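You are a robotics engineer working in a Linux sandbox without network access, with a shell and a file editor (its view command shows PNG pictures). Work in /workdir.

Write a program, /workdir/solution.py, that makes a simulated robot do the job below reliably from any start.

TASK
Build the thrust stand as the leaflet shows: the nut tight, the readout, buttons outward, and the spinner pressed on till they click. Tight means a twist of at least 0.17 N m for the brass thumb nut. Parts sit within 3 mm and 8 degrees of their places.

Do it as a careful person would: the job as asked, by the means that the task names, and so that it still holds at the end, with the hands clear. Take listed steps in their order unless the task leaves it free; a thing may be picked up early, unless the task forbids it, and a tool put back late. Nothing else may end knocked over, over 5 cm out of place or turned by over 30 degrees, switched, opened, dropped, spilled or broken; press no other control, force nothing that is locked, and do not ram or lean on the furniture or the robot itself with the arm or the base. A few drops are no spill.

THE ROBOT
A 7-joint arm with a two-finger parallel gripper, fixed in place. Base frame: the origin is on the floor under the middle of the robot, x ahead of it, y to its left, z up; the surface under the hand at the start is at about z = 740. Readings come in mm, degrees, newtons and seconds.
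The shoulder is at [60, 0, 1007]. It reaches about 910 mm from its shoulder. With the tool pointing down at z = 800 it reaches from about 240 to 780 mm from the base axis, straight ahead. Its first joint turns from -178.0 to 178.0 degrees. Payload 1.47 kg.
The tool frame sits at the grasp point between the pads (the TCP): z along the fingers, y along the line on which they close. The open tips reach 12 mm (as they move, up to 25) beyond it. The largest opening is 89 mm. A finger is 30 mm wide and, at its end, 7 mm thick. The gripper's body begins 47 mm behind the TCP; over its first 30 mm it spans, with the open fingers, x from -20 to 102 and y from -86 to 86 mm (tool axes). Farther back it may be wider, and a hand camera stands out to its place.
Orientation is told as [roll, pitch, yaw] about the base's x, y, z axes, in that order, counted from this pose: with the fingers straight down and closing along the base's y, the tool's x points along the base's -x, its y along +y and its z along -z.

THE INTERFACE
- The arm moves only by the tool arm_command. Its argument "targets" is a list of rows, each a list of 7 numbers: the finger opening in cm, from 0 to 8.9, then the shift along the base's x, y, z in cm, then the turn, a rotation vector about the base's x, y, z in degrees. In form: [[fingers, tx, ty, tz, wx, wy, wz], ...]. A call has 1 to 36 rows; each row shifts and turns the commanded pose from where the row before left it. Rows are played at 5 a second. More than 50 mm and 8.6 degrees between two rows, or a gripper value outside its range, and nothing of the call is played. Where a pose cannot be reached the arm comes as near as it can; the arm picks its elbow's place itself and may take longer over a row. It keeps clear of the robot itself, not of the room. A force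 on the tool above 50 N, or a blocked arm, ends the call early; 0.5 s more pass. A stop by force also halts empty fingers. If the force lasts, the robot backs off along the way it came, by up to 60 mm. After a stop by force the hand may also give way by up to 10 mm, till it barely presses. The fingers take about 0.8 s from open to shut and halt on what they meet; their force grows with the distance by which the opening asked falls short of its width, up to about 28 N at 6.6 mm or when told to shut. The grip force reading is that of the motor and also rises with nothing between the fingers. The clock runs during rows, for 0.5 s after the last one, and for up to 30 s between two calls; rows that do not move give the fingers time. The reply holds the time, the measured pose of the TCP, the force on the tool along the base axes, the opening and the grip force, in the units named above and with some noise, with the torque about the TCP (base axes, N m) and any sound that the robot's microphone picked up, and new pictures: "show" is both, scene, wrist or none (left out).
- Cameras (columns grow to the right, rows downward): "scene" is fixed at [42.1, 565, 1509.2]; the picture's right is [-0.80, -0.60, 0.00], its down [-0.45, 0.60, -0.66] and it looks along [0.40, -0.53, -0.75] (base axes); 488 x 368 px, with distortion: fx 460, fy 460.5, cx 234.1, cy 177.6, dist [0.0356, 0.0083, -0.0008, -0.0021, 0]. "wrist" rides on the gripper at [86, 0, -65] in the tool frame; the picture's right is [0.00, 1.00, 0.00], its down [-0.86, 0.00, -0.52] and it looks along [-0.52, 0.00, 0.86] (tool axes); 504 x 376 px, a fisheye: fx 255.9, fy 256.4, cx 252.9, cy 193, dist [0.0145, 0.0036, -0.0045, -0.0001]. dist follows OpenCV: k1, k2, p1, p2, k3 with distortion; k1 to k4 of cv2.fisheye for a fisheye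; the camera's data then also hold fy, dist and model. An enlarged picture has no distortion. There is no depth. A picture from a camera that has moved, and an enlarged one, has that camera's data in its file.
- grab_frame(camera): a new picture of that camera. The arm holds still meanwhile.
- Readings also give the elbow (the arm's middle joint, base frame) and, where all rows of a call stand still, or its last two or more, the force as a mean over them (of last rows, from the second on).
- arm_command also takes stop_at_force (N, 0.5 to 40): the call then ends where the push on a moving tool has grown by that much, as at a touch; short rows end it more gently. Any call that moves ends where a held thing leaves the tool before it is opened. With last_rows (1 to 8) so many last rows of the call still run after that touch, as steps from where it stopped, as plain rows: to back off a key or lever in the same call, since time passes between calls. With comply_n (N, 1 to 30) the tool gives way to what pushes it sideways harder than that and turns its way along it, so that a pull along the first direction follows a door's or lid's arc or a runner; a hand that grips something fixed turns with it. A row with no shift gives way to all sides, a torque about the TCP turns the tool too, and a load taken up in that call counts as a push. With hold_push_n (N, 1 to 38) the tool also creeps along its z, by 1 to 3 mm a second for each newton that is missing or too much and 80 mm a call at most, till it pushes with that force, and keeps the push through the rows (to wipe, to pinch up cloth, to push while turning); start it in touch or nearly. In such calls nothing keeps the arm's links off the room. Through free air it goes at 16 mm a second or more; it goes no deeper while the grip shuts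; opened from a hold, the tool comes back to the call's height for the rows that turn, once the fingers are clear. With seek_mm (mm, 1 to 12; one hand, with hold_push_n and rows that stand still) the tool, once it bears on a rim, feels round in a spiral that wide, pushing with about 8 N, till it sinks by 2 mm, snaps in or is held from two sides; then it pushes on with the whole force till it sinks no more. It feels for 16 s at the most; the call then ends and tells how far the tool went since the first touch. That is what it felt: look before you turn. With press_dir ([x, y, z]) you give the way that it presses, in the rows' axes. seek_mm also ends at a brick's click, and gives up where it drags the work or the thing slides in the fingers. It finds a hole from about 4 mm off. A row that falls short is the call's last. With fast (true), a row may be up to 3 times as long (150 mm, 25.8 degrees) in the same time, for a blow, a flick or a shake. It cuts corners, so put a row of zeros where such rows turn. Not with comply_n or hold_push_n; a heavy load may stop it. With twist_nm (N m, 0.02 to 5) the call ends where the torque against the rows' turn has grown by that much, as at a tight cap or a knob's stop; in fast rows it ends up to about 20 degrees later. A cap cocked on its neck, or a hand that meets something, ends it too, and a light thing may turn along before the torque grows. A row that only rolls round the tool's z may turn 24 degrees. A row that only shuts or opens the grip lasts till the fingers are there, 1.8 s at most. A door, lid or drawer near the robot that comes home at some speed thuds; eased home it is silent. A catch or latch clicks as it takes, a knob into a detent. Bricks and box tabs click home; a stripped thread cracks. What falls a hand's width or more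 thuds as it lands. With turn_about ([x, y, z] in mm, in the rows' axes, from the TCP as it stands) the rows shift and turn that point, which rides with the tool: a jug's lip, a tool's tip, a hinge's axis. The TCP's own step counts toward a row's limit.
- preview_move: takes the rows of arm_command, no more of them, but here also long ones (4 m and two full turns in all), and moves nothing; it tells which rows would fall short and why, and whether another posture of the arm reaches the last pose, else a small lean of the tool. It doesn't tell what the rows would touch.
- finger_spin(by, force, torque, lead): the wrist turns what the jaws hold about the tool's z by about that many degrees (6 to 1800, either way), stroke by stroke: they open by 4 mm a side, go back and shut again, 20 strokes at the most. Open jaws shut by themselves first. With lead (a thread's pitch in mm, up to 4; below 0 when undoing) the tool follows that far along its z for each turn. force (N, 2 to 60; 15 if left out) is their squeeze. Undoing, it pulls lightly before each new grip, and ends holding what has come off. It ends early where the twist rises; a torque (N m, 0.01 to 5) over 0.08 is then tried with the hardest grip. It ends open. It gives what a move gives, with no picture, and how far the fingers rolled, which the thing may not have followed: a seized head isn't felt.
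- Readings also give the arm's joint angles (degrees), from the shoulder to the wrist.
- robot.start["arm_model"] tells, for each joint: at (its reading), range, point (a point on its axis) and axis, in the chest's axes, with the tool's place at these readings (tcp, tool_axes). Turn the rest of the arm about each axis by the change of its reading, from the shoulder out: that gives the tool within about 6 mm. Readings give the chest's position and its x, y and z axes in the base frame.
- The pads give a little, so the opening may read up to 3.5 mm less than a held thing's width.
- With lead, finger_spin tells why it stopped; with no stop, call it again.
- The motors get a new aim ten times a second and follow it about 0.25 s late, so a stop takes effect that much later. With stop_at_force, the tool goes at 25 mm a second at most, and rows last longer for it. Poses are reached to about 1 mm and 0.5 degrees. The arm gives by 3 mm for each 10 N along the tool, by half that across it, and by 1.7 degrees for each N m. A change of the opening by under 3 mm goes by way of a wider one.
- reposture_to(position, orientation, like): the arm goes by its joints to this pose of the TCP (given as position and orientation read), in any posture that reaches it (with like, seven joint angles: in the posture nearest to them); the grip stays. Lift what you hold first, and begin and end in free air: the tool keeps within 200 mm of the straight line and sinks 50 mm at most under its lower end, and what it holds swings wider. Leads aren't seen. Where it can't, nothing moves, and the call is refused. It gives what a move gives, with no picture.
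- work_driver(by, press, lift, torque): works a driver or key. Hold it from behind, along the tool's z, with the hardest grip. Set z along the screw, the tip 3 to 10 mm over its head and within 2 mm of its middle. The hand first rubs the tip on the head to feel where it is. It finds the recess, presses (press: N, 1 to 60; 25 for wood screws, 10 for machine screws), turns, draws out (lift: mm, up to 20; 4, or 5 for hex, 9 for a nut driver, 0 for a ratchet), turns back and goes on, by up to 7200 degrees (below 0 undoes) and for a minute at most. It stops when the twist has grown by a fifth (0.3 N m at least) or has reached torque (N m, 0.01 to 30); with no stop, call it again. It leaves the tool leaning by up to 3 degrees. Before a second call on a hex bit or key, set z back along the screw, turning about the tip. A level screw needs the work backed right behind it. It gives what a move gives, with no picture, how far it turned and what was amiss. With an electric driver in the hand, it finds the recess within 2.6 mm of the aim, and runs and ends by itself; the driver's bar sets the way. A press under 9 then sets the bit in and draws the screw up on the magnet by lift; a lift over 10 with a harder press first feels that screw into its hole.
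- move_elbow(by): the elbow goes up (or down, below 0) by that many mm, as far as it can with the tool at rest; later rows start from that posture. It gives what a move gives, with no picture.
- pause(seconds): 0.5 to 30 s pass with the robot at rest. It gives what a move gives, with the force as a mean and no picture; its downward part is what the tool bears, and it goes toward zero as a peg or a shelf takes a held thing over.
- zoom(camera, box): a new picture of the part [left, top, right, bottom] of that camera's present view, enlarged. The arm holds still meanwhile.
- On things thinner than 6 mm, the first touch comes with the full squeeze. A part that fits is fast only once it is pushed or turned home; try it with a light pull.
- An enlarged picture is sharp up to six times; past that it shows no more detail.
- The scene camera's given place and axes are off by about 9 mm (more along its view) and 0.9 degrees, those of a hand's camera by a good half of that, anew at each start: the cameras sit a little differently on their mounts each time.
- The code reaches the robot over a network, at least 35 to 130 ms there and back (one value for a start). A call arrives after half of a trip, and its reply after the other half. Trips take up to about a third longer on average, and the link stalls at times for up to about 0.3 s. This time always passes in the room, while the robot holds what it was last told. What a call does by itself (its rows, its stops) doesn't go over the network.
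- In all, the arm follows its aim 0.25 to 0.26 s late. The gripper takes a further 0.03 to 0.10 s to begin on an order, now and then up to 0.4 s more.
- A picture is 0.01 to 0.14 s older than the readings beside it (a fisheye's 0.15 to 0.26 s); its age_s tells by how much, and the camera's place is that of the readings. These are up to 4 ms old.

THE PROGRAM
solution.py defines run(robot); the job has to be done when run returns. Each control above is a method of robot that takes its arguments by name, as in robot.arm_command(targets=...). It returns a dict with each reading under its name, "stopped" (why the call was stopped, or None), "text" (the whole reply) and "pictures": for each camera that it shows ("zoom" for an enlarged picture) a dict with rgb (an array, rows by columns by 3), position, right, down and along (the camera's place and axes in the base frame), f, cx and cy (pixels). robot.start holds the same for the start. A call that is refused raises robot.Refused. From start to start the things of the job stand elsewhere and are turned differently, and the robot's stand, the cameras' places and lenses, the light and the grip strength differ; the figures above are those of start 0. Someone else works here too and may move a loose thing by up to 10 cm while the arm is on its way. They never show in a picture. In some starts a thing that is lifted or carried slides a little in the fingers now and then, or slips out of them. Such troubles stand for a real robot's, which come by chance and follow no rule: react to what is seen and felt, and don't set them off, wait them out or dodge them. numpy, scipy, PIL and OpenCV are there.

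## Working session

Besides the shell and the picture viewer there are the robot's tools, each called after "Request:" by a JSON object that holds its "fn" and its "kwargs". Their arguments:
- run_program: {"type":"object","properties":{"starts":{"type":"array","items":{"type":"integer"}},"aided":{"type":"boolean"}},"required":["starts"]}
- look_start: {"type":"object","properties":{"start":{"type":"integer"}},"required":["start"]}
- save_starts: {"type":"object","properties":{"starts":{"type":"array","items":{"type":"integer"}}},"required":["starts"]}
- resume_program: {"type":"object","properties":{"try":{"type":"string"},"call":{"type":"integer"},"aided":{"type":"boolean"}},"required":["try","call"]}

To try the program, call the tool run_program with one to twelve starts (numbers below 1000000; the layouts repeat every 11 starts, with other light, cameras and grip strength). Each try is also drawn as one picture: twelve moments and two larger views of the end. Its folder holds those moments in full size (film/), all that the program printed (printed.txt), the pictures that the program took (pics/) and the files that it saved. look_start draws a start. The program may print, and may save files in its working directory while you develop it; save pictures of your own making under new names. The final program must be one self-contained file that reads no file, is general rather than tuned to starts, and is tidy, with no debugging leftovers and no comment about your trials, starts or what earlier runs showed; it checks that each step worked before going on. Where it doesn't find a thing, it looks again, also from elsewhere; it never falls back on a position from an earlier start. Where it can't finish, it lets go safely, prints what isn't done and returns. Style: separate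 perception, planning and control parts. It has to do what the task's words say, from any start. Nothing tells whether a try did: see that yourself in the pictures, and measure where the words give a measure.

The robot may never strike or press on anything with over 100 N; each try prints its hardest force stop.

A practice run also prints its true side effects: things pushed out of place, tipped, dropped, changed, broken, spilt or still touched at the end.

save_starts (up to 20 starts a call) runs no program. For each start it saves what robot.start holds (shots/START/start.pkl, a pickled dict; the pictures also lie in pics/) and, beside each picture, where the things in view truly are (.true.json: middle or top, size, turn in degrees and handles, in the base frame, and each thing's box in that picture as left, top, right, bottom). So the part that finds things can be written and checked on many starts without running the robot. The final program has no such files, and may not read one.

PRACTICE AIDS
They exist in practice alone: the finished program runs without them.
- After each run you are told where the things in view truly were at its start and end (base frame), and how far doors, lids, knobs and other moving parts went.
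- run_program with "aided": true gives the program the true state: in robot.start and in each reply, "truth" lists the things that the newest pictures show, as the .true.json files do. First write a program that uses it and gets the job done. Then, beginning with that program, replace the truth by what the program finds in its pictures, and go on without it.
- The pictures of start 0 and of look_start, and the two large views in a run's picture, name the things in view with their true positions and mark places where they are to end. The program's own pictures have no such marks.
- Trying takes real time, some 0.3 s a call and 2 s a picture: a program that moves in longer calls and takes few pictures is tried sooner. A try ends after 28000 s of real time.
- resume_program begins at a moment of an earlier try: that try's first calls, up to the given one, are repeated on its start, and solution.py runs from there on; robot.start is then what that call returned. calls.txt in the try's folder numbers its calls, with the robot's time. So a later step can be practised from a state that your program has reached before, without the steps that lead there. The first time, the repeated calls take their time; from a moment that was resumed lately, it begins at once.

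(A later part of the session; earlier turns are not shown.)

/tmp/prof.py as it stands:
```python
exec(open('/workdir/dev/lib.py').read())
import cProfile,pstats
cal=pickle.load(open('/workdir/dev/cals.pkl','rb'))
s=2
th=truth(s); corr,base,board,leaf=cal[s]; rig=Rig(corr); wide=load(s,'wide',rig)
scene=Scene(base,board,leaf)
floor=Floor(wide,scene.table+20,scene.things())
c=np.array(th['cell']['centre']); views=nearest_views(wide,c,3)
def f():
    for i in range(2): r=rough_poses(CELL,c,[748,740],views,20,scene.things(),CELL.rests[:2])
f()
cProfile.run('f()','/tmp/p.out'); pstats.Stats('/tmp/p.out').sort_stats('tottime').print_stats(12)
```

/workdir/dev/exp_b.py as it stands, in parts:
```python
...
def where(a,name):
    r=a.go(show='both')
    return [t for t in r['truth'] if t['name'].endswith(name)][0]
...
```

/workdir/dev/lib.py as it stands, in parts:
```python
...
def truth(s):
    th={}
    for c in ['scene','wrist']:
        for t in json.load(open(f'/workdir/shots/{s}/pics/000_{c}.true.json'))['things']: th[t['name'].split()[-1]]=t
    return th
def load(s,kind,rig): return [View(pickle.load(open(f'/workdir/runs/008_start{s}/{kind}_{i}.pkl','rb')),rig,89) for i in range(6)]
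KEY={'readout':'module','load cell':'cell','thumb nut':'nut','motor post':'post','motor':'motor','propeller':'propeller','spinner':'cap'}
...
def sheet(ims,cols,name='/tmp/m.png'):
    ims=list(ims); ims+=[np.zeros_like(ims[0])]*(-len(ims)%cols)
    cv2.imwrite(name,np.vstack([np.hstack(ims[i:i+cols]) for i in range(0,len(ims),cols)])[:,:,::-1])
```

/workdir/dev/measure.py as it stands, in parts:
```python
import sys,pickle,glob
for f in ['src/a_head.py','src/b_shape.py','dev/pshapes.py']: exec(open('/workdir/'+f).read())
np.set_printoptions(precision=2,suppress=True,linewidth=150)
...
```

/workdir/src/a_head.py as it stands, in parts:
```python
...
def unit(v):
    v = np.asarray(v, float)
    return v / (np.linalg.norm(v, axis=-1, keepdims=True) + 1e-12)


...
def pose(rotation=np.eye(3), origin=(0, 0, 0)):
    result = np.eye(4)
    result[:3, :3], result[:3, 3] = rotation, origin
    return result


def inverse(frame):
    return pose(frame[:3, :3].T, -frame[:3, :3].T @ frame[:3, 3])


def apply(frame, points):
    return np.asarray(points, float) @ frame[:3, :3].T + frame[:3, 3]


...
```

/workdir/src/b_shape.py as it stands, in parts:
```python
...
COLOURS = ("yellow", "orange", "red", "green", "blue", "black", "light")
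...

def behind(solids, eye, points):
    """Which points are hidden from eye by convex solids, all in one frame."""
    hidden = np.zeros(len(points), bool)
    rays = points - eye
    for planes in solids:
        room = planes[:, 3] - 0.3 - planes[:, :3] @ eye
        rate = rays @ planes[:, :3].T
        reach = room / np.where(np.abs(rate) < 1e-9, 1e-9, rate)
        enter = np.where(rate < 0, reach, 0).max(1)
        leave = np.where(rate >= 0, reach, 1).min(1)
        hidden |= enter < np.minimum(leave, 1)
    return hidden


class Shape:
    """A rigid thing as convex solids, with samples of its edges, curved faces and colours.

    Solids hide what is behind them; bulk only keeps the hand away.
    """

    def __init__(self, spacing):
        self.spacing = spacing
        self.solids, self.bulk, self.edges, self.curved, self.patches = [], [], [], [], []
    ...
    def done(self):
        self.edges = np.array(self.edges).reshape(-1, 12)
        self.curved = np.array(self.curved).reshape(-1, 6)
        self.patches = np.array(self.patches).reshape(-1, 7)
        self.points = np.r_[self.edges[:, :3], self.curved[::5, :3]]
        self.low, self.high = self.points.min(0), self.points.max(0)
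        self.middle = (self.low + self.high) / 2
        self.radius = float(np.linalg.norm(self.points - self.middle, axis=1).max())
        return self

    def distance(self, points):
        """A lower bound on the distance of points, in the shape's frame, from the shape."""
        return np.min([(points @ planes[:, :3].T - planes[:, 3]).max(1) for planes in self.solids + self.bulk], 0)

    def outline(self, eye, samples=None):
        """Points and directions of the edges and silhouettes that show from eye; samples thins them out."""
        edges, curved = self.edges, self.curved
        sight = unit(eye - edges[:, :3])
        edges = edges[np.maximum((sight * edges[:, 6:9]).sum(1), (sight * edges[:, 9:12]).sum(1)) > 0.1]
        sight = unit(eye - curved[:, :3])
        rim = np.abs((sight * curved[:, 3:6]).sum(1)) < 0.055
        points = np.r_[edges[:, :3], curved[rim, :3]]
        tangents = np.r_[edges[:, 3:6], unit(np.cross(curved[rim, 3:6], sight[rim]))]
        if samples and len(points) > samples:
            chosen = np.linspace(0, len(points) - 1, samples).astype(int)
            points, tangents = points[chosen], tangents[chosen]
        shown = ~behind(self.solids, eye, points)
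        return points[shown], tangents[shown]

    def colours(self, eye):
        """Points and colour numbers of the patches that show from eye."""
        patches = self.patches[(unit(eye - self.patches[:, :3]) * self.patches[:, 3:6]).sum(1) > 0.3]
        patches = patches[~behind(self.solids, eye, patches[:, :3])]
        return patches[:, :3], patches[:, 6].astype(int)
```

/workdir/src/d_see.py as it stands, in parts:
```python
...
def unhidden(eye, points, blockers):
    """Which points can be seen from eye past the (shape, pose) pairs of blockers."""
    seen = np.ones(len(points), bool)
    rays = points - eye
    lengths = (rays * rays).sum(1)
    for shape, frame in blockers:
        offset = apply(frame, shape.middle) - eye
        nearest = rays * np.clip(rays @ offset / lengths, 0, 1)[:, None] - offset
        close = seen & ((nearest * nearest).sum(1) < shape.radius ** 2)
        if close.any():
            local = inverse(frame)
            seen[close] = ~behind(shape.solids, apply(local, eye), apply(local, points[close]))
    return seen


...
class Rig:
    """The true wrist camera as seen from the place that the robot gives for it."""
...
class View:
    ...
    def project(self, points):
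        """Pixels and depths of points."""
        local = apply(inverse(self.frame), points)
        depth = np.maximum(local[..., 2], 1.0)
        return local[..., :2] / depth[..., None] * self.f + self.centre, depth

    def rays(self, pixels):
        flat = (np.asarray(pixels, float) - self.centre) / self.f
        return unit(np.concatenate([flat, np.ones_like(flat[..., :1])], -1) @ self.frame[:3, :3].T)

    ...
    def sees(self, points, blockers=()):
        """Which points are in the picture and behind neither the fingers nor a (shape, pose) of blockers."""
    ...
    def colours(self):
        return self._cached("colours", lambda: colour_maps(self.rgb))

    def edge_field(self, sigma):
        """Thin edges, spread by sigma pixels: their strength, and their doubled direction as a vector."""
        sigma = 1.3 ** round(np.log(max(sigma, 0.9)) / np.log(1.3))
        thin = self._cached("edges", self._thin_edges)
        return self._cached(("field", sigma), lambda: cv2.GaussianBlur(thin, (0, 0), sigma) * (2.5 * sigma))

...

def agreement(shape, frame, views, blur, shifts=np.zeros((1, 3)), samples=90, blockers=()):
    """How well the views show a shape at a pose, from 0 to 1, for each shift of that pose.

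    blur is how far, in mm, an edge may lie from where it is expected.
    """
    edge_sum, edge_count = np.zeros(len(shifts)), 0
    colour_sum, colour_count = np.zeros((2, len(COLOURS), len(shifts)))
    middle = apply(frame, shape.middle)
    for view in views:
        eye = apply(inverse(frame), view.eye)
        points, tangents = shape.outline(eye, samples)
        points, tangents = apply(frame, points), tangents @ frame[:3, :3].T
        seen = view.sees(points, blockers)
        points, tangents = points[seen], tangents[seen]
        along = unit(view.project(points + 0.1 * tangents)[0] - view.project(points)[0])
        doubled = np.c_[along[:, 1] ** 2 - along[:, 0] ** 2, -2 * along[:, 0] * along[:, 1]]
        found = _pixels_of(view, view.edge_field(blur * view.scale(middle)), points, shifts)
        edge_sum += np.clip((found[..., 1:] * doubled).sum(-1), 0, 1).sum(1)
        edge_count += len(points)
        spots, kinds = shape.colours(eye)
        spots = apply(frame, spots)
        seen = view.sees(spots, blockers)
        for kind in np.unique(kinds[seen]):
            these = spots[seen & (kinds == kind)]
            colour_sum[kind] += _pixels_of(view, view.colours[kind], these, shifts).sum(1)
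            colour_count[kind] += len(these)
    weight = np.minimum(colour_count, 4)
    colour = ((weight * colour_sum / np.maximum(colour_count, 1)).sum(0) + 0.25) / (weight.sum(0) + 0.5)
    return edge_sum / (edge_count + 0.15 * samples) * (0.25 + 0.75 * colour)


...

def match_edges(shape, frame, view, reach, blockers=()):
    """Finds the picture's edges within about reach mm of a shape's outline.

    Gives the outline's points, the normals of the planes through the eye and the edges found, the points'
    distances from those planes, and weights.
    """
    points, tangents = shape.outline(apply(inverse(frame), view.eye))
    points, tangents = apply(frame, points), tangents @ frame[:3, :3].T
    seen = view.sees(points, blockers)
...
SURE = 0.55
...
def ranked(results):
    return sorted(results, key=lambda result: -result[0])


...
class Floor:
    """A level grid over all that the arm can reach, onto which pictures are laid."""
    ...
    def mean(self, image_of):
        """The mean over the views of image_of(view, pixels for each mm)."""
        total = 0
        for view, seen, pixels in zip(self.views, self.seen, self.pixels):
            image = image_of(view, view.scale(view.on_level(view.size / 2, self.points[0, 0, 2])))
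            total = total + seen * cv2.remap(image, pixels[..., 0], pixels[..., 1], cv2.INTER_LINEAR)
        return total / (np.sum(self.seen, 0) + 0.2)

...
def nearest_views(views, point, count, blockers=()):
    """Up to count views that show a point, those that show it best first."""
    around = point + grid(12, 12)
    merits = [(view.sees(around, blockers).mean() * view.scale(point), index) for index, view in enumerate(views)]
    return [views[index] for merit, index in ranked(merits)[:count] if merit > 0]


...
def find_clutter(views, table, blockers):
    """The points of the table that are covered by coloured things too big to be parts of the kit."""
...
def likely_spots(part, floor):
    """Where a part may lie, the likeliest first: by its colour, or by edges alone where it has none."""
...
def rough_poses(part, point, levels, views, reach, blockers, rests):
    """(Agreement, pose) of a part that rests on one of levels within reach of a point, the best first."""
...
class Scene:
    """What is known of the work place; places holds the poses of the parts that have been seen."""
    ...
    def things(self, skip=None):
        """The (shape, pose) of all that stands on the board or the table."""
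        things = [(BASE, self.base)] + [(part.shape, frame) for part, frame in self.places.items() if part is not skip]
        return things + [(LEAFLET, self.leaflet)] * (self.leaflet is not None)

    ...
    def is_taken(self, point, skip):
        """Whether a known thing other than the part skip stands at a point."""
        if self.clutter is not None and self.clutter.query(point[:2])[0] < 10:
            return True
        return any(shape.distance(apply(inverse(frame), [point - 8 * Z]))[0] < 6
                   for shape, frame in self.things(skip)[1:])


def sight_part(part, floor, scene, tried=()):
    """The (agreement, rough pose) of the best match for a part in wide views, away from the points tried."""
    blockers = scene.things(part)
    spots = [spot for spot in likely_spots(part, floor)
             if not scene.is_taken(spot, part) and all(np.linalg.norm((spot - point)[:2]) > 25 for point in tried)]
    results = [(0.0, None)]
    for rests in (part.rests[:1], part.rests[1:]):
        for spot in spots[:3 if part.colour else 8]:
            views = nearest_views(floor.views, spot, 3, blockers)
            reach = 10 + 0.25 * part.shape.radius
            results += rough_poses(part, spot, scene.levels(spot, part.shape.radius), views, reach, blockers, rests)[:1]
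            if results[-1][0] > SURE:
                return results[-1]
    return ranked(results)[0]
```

```bash
cd /workdir; python3 - <<'E'
s=open('src/b_shape.py').read()
a=s.index('def behind('); b=s.index('class Shape')
s=s[:a]+s[b:]
s=s.replace('''        self.radius = float(np.linalg.norm(self.points - self.middle, axis=1).max())
        return self
''','''        self.radius = float(np.linalg.norm(self.points - self.middle, axis=1).max())
        self.planes = np.concatenate(self.solids + self.bulk)
        self.firsts = np.cumsum([0] + [len(planes) for planes in self.solids + self.bulk])[:-1]
        return self
''')
s=s.replace('''        return np.min([(points @ planes[:, :3].T - planes[:, 3]).max(1) for planes in self.solids + self.bulk], 0)
''','''        return np.maximum.reduceat(self.planes[:, :3] @ np.transpose(points) - self.planes[:, 3:], self.firsts).min(0)

    def hides(self, eye, points):
        """Which points lie behind the shape as seen from eye, all in the shape's frame."""
        room = self.planes[:, 3] - 0.3 - self.planes[:, :3] @ eye
        rate = self.planes[:, :3] @ (points - eye).T + 1e-9
        reach = room[:, None] / rate
        enter = np.maximum.reduceat(np.where(rate < 0, reach, 0), self.firsts)
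        leave = np.minimum.reduceat(np.where(rate > 0, reach, 1), self.firsts)
        return (np.maximum(enter, 0) < np.minimum(leave, 1))[:len(self.solids)].any(0)
''')
s=s.replace("~behind(self.solids, eye, points)","~self.hides(eye, points)").replace("~behind(self.solids, eye, patches[:, :3])","~self.hides(eye, patches[:, :3])")
open('src/b_shape.py','w').write(s)
s=open('src/d_see.py').read()
s=s.replace("~behind(shape.solids, apply(local, eye), apply(local, points[close]))","~shape.hides(apply(local, eye), apply(local, points[close]))")
a=s.index('def agreement('); b=s.index('def match_edges')
s=s[:a]+'''def agreement(shape, frame, views, blur, shifts=np.zeros((1, 3)), samples=90, blockers=()):
    """How well the views show a shape at a pose, from 0 to 1, for each shift of that pose.

    blur is how far, in mm, an edge may lie from where it is expected.
    """
    edge_sum, edge_count = np.zeros(len(shifts)), 0
    colour_sum, colour_count = np.zeros((len(COLOURS), len(shifts))), np.zeros((len(COLOURS), 1))
    middle = apply(frame, shape.middle)
    for view in views:
        eye = apply(inverse(frame), view.eye)
        (points, tangents), (spots, kinds) = shape.outline(eye, samples), shape.colours(eye)
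        points, tangents, spots = apply(frame, points), tangents @ frame[:3, :3].T, apply(frame, spots)
        edges_seen, spots_seen = np.split(view.sees(np.r_[points, spots], blockers), [len(points)])
        if edges_seen.any():
            points, tangents = points[edges_seen], tangents[edges_seen]
            u, v = unit(view.project(points + 0.1 * tangents)[0] - view.project(points)[0]).T.astype(np.float32)
            found = view.sample(view.edge_field(blur * view.scale(middle)), points, shifts)
            edge_sum += np.clip(found[..., 1] * (v * v - u * u) - found[..., 2] * (2 * u * v), 0, 1).sum(1)
            edge_count += len(points)
        for kind in np.unique(kinds[spots_seen]):
            these = spots[spots_seen & (kinds == kind)]
            colour_sum[kind] += view.sample(view.colours[kind], these, shifts).sum(1)
            colour_count[kind] += len(these)
    weight = np.minimum(colour_count, 6)
    shares = 0.1 + 0.9 * colour_sum / np.maximum(colour_count, 1)
    colour = np.exp((weight * np.log(shares)).sum(0) / (weight.sum() + 1))
    return edge_sum / (edge_count + 0.15 * samples) * colour ** 0.7


'''+s[b:]
s=s.replace('''    def rays(self, pixels):''','''    def sample(self, image, points, shifts):
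        """The values of an image of this view at points, a row for each shift of them."""
        frame = self.frame
        points, shifts = (np.float32(some @ frame[:3, :3]) for some in (points - frame[:3, 3], shifts))
        x, y, depth = (shifts[:, None, axis] + points[:, axis] for axis in range(3))
        scale = np.float32(self.f) / np.maximum(depth, 1)
        return cv2.remap(image, x * scale + float(self.centre[0]), y * scale + float(self.centre[1]), cv2.INTER_LINEAR)

    def rays(self, pixels):''')
a=s.index('def sight_part(')
s=s[:a]+'''def sight_part(part, floor, scene, tried=()):
    """The (quality, pose) of the best match for a part in wide views, away from the points tried."""
    blockers = scene.things(part)
    spots = [spot for spot in likely_spots(part, floor)
             if not scene.is_taken(spot, part) and all(np.linalg.norm((spot - point)[:2]) > 25 for point in tried)]
    best = (0.0, None)
    for spot in spots[:3 if part.colour else 8]:
        views = nearest_views(floor.views, spot, 3, blockers)
        best = ranked([best, fit_part(part, spot, 10 + 0.25 * part.shape.radius, views, scene, 0.75 * best[0])])[0]
        if best[0] > SURE:
            break
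    return best


def fit_part(part, point, reach, views, scene, least=0.0):
    """The best (quality, pose) of a part that rests within reach of a point; it is tried upright first."""
    blockers, levels = scene.things(part), scene.levels(point, part.shape.radius + reach)
    best = (0.0, None)
    for rests in (part.rests[:1], part.rests[1:]):
        rough = rough_poses(part, point, levels, views, reach, blockers, rests)
        if rough and rough[0][0] > max(least, 0.75 * best[0], 0.12):
            fit = exact_pose(part, rough, views, blockers)
            best = fit if fit[0] > 1.1 * best[0] else best
        if best[0] > SURE:
            break
    return best


'''
open('src/d_see.py','w').write(s)
E
python3 /tmp/prof.py | tail -22 | cut -c1-120 | head -14
cat > dev/t_spots.py <<'E'
exec(open('/workdir/dev/lib.py').read())
cv2.setNumThreads(1)
cal=pickle.load(open('/workdir/dev/cals.pkl','rb'))
for s in [int(a) for a in sys.argv[1:]] or range(11):
    th=truth(s); corr,base,board,leaf=cal[s]; rig=Rig(corr); wide=load(s,'wide',rig)
    scene=Scene(base,board,leaf); t0=time.time()
    scene.clutter=find_clutter(wide,scene.table,scene.things()); floor=Floor(wide,scene.table+20,scene.things())
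    line=f'{s} '
    for part in sorted(STEPS,key=lambda p:(not p.colour,-p.shape.radius)):
        log=[]
        orig=exact_pose
        def spy(*a):
            r=orig(*a); log.append(r); return r
        exact_pose=spy
        q,T=sight_part(part,floor,scene); exact_pose=orig
        if T is None: line+='| NONE'; continue
        scene.places[part]=T; c=np.array(th[KEY[part.name]]['centre'])
        d=np.linalg.norm(apply(T,part.shape.middle)-c)
        wrong=max([0]+[q2 for q2,T2 in log if np.linalg.norm(apply(T2,part.shape.middle)-c)>25])
        line+=f'| {KEY[part.name][:4]} {q:.2f}({wrong:.2f}) {d:.0f} {"" if T[2,2]>.9 else "LY"}'
    print(line,round(time.time()-t0,1),flush=True)
E
export OMP_NUM_THREADS=1 OPENBLAS_NUM_THREADS=1; timeout 500 python3 dev/t_spots.py 0 1 2 3 4 5 > /tmp/a.txt & timeout 500 python3 dev/t_spots.py 6 7 8 9 10 > /tmp/b.txt; wait; cat /tmp/a.txt /tmp/b.txt
```

```text
Mon Dec 21 19:44:32 2026    /tmp/p.out

         235508 function calls in 2.080 seconds

   Ordered by: internal time
   List reduced from 128 to 12 due to restriction <12>

   ncalls  tottime  percall  cumtime  percall filename:lineno(function)
      946    0.301    0.000    0.301    0.000 {remap}
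      144    0.179    0.001    1.965    0.014 <string>:139(agreement)
     1296    0.149    0.000    0.242    0.000 <string>:133(hides)
    11530    0.125    0.000    0.125    0.000 {method 'reduce' of 'numpy.ufunc' objects}
      432    0.105    0.000    0.445    0.001 <string>:142(outline)
     3784    0.104    0.000    0.104    0.000 <string>:78(<genexpr>)
0 | prop 0.61(0.00) 6 | post 0.63(0.00) 1 | modu 0.52(0.00) 2 | moto 0.55(0.24) 2 | nut 0.62(0.00) 1 | cell 0.57(0.00) 1 | cap 0.72(0.35) 0  35.2
1 | prop 0.71(0.00) 2 | post 0.61(0.00) 3 | modu 0.68(0.00) 3 | moto 0.47(0.16) 2 | nut 0.60(0.00) 2 | cell 0.57(0.00) 2 | cap 0.55(0.55) 556  28.4
2 | prop 0.67(0.00) 2 | post 0.61(0.26) 3 LY| modu 0.57(0.00) 2 | moto 0.46(0.18) 2 | nut 0.63(0.00) 2 | cell 0.50(0.40) 4 | cap 0.51(0.48) 7  52.3
3 | prop 0.71(0.00) 2 | post 0.43(0.00) 3 | modu 0.61(0.00) 2 | moto 0.11(0.11) 313 LY| nut 0.45(0.00) 9 | cell 0.45(0.40) 9 LY| cap 0.60(0.30) 2  47.5
4 | prop 0.68(0.00) 1 | post 0.54(0.00) 3 | modu 0.56(0.00) 3 | moto 0.50(0.23) 3 | nut 0.54(0.00) 1 | cell 0.50(0.37) 2 | cap 0.56(0.56) 296 LY 51.2
5 | prop 0.70(0.00) 2 | post 0.55(0.00) 2 | modu 0.61(0.00) 2 | moto 0.48(0.21) 2 | nut 0.69(0.00) 1 | cell 0.60(0.00) 1 | cap 0.69(0.40) 1  16.9
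6 | prop 0.64(0.00) 5 | post 0.42(0.00) 7 | modu 0.59(0.00) 9 LY| moto 0.44(0.00) 1 | nut 0.50(0.00) 10 | cell 0.50(0.54) 613 | cap 0.58(0.58) 435 LY 66.0
7 | prop 0.72(0.00) 1 | post 0.60(0.00) 3 | modu 0.60(0.00) 2 | moto 0.44(0.00) 0 | nut 0.62(0.00) 4 | cell 0.41(0.41) 545 | cap 0.39(0.33) 7  66.1
8 | prop 0.70(0.00) 2 | post 0.60(0.00) 4 | modu 0.54(0.00) 2 | moto 0.44(0.24) 4 | nut 0.63(0.00) 3 | cell 0.44(0.41) 7 LY| cap 0.75(0.54) 2  64.2
9 | prop 0.66(0.00) 3 | post 0.42(0.00) 2 | modu 0.42(0.22) 0 | moto 0.35(0.20) 3 | nut 0.66(0.00) 1 | cell 0.47(0.50) 762 | cap 0.60(0.60) 358 LY 47.4
10 | prop 0.71(0.00) 2 | post 0.62(0.00) 5 | modu 0.52(0.00) 1 | moto 0.53(0.15) 1 | nut 0.70(0.00) 8 | cell 0.46(0.46) 210 LY| cap 0.41(0.41) 446 LY 61.7
```

```bash
cd /workdir; cat > /tmp/t.py <<'E'
exec(open('/workdir/dev/lib.py').read())
cal=pickle.load(open('/workdir/dev/cals.pkl','rb'))
ims=[]
for s in [1,3,4,6,7,9,10,8]:
    th=truth(s); corr,base,board,leaf=cal[s]; rig=Rig(corr); wide=load(s,'wide',rig)
    scene=Scene(base,board,leaf)
    scene.clutter=find_clutter(wide,scene.table,scene.things()); floor=Floor(wide,scene.table+20,scene.things())
    im=np.dstack([floor.mean(lambda v,sc:v.rgb[...,k].copy()) for k in range(3)]).astype(np.uint8)
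    im=cv2.resize(im,None,fx=2,fy=2)
    for part,col in ((CELL,(255,0,0)),(SPINNER,(0,255,255)),(MOTOR,(0,255,0))):
        sp=[p for p in likely_spots(part,floor) if not scene.is_taken(p,part)][:4 if part.colour else 14]
        for i,p in enumerate(sp):
            ij=((p[:2]-[100,-900])/2.5).astype(int); cv2.putText(im,str(i),(int(ij[1])-4,int(ij[0])+4),0,0.4,col,1)
    ims.append(im[20:360,120:660])
sheet(ims,3)
E
python3 /tmp/t.py
```

```text
(no output)
```

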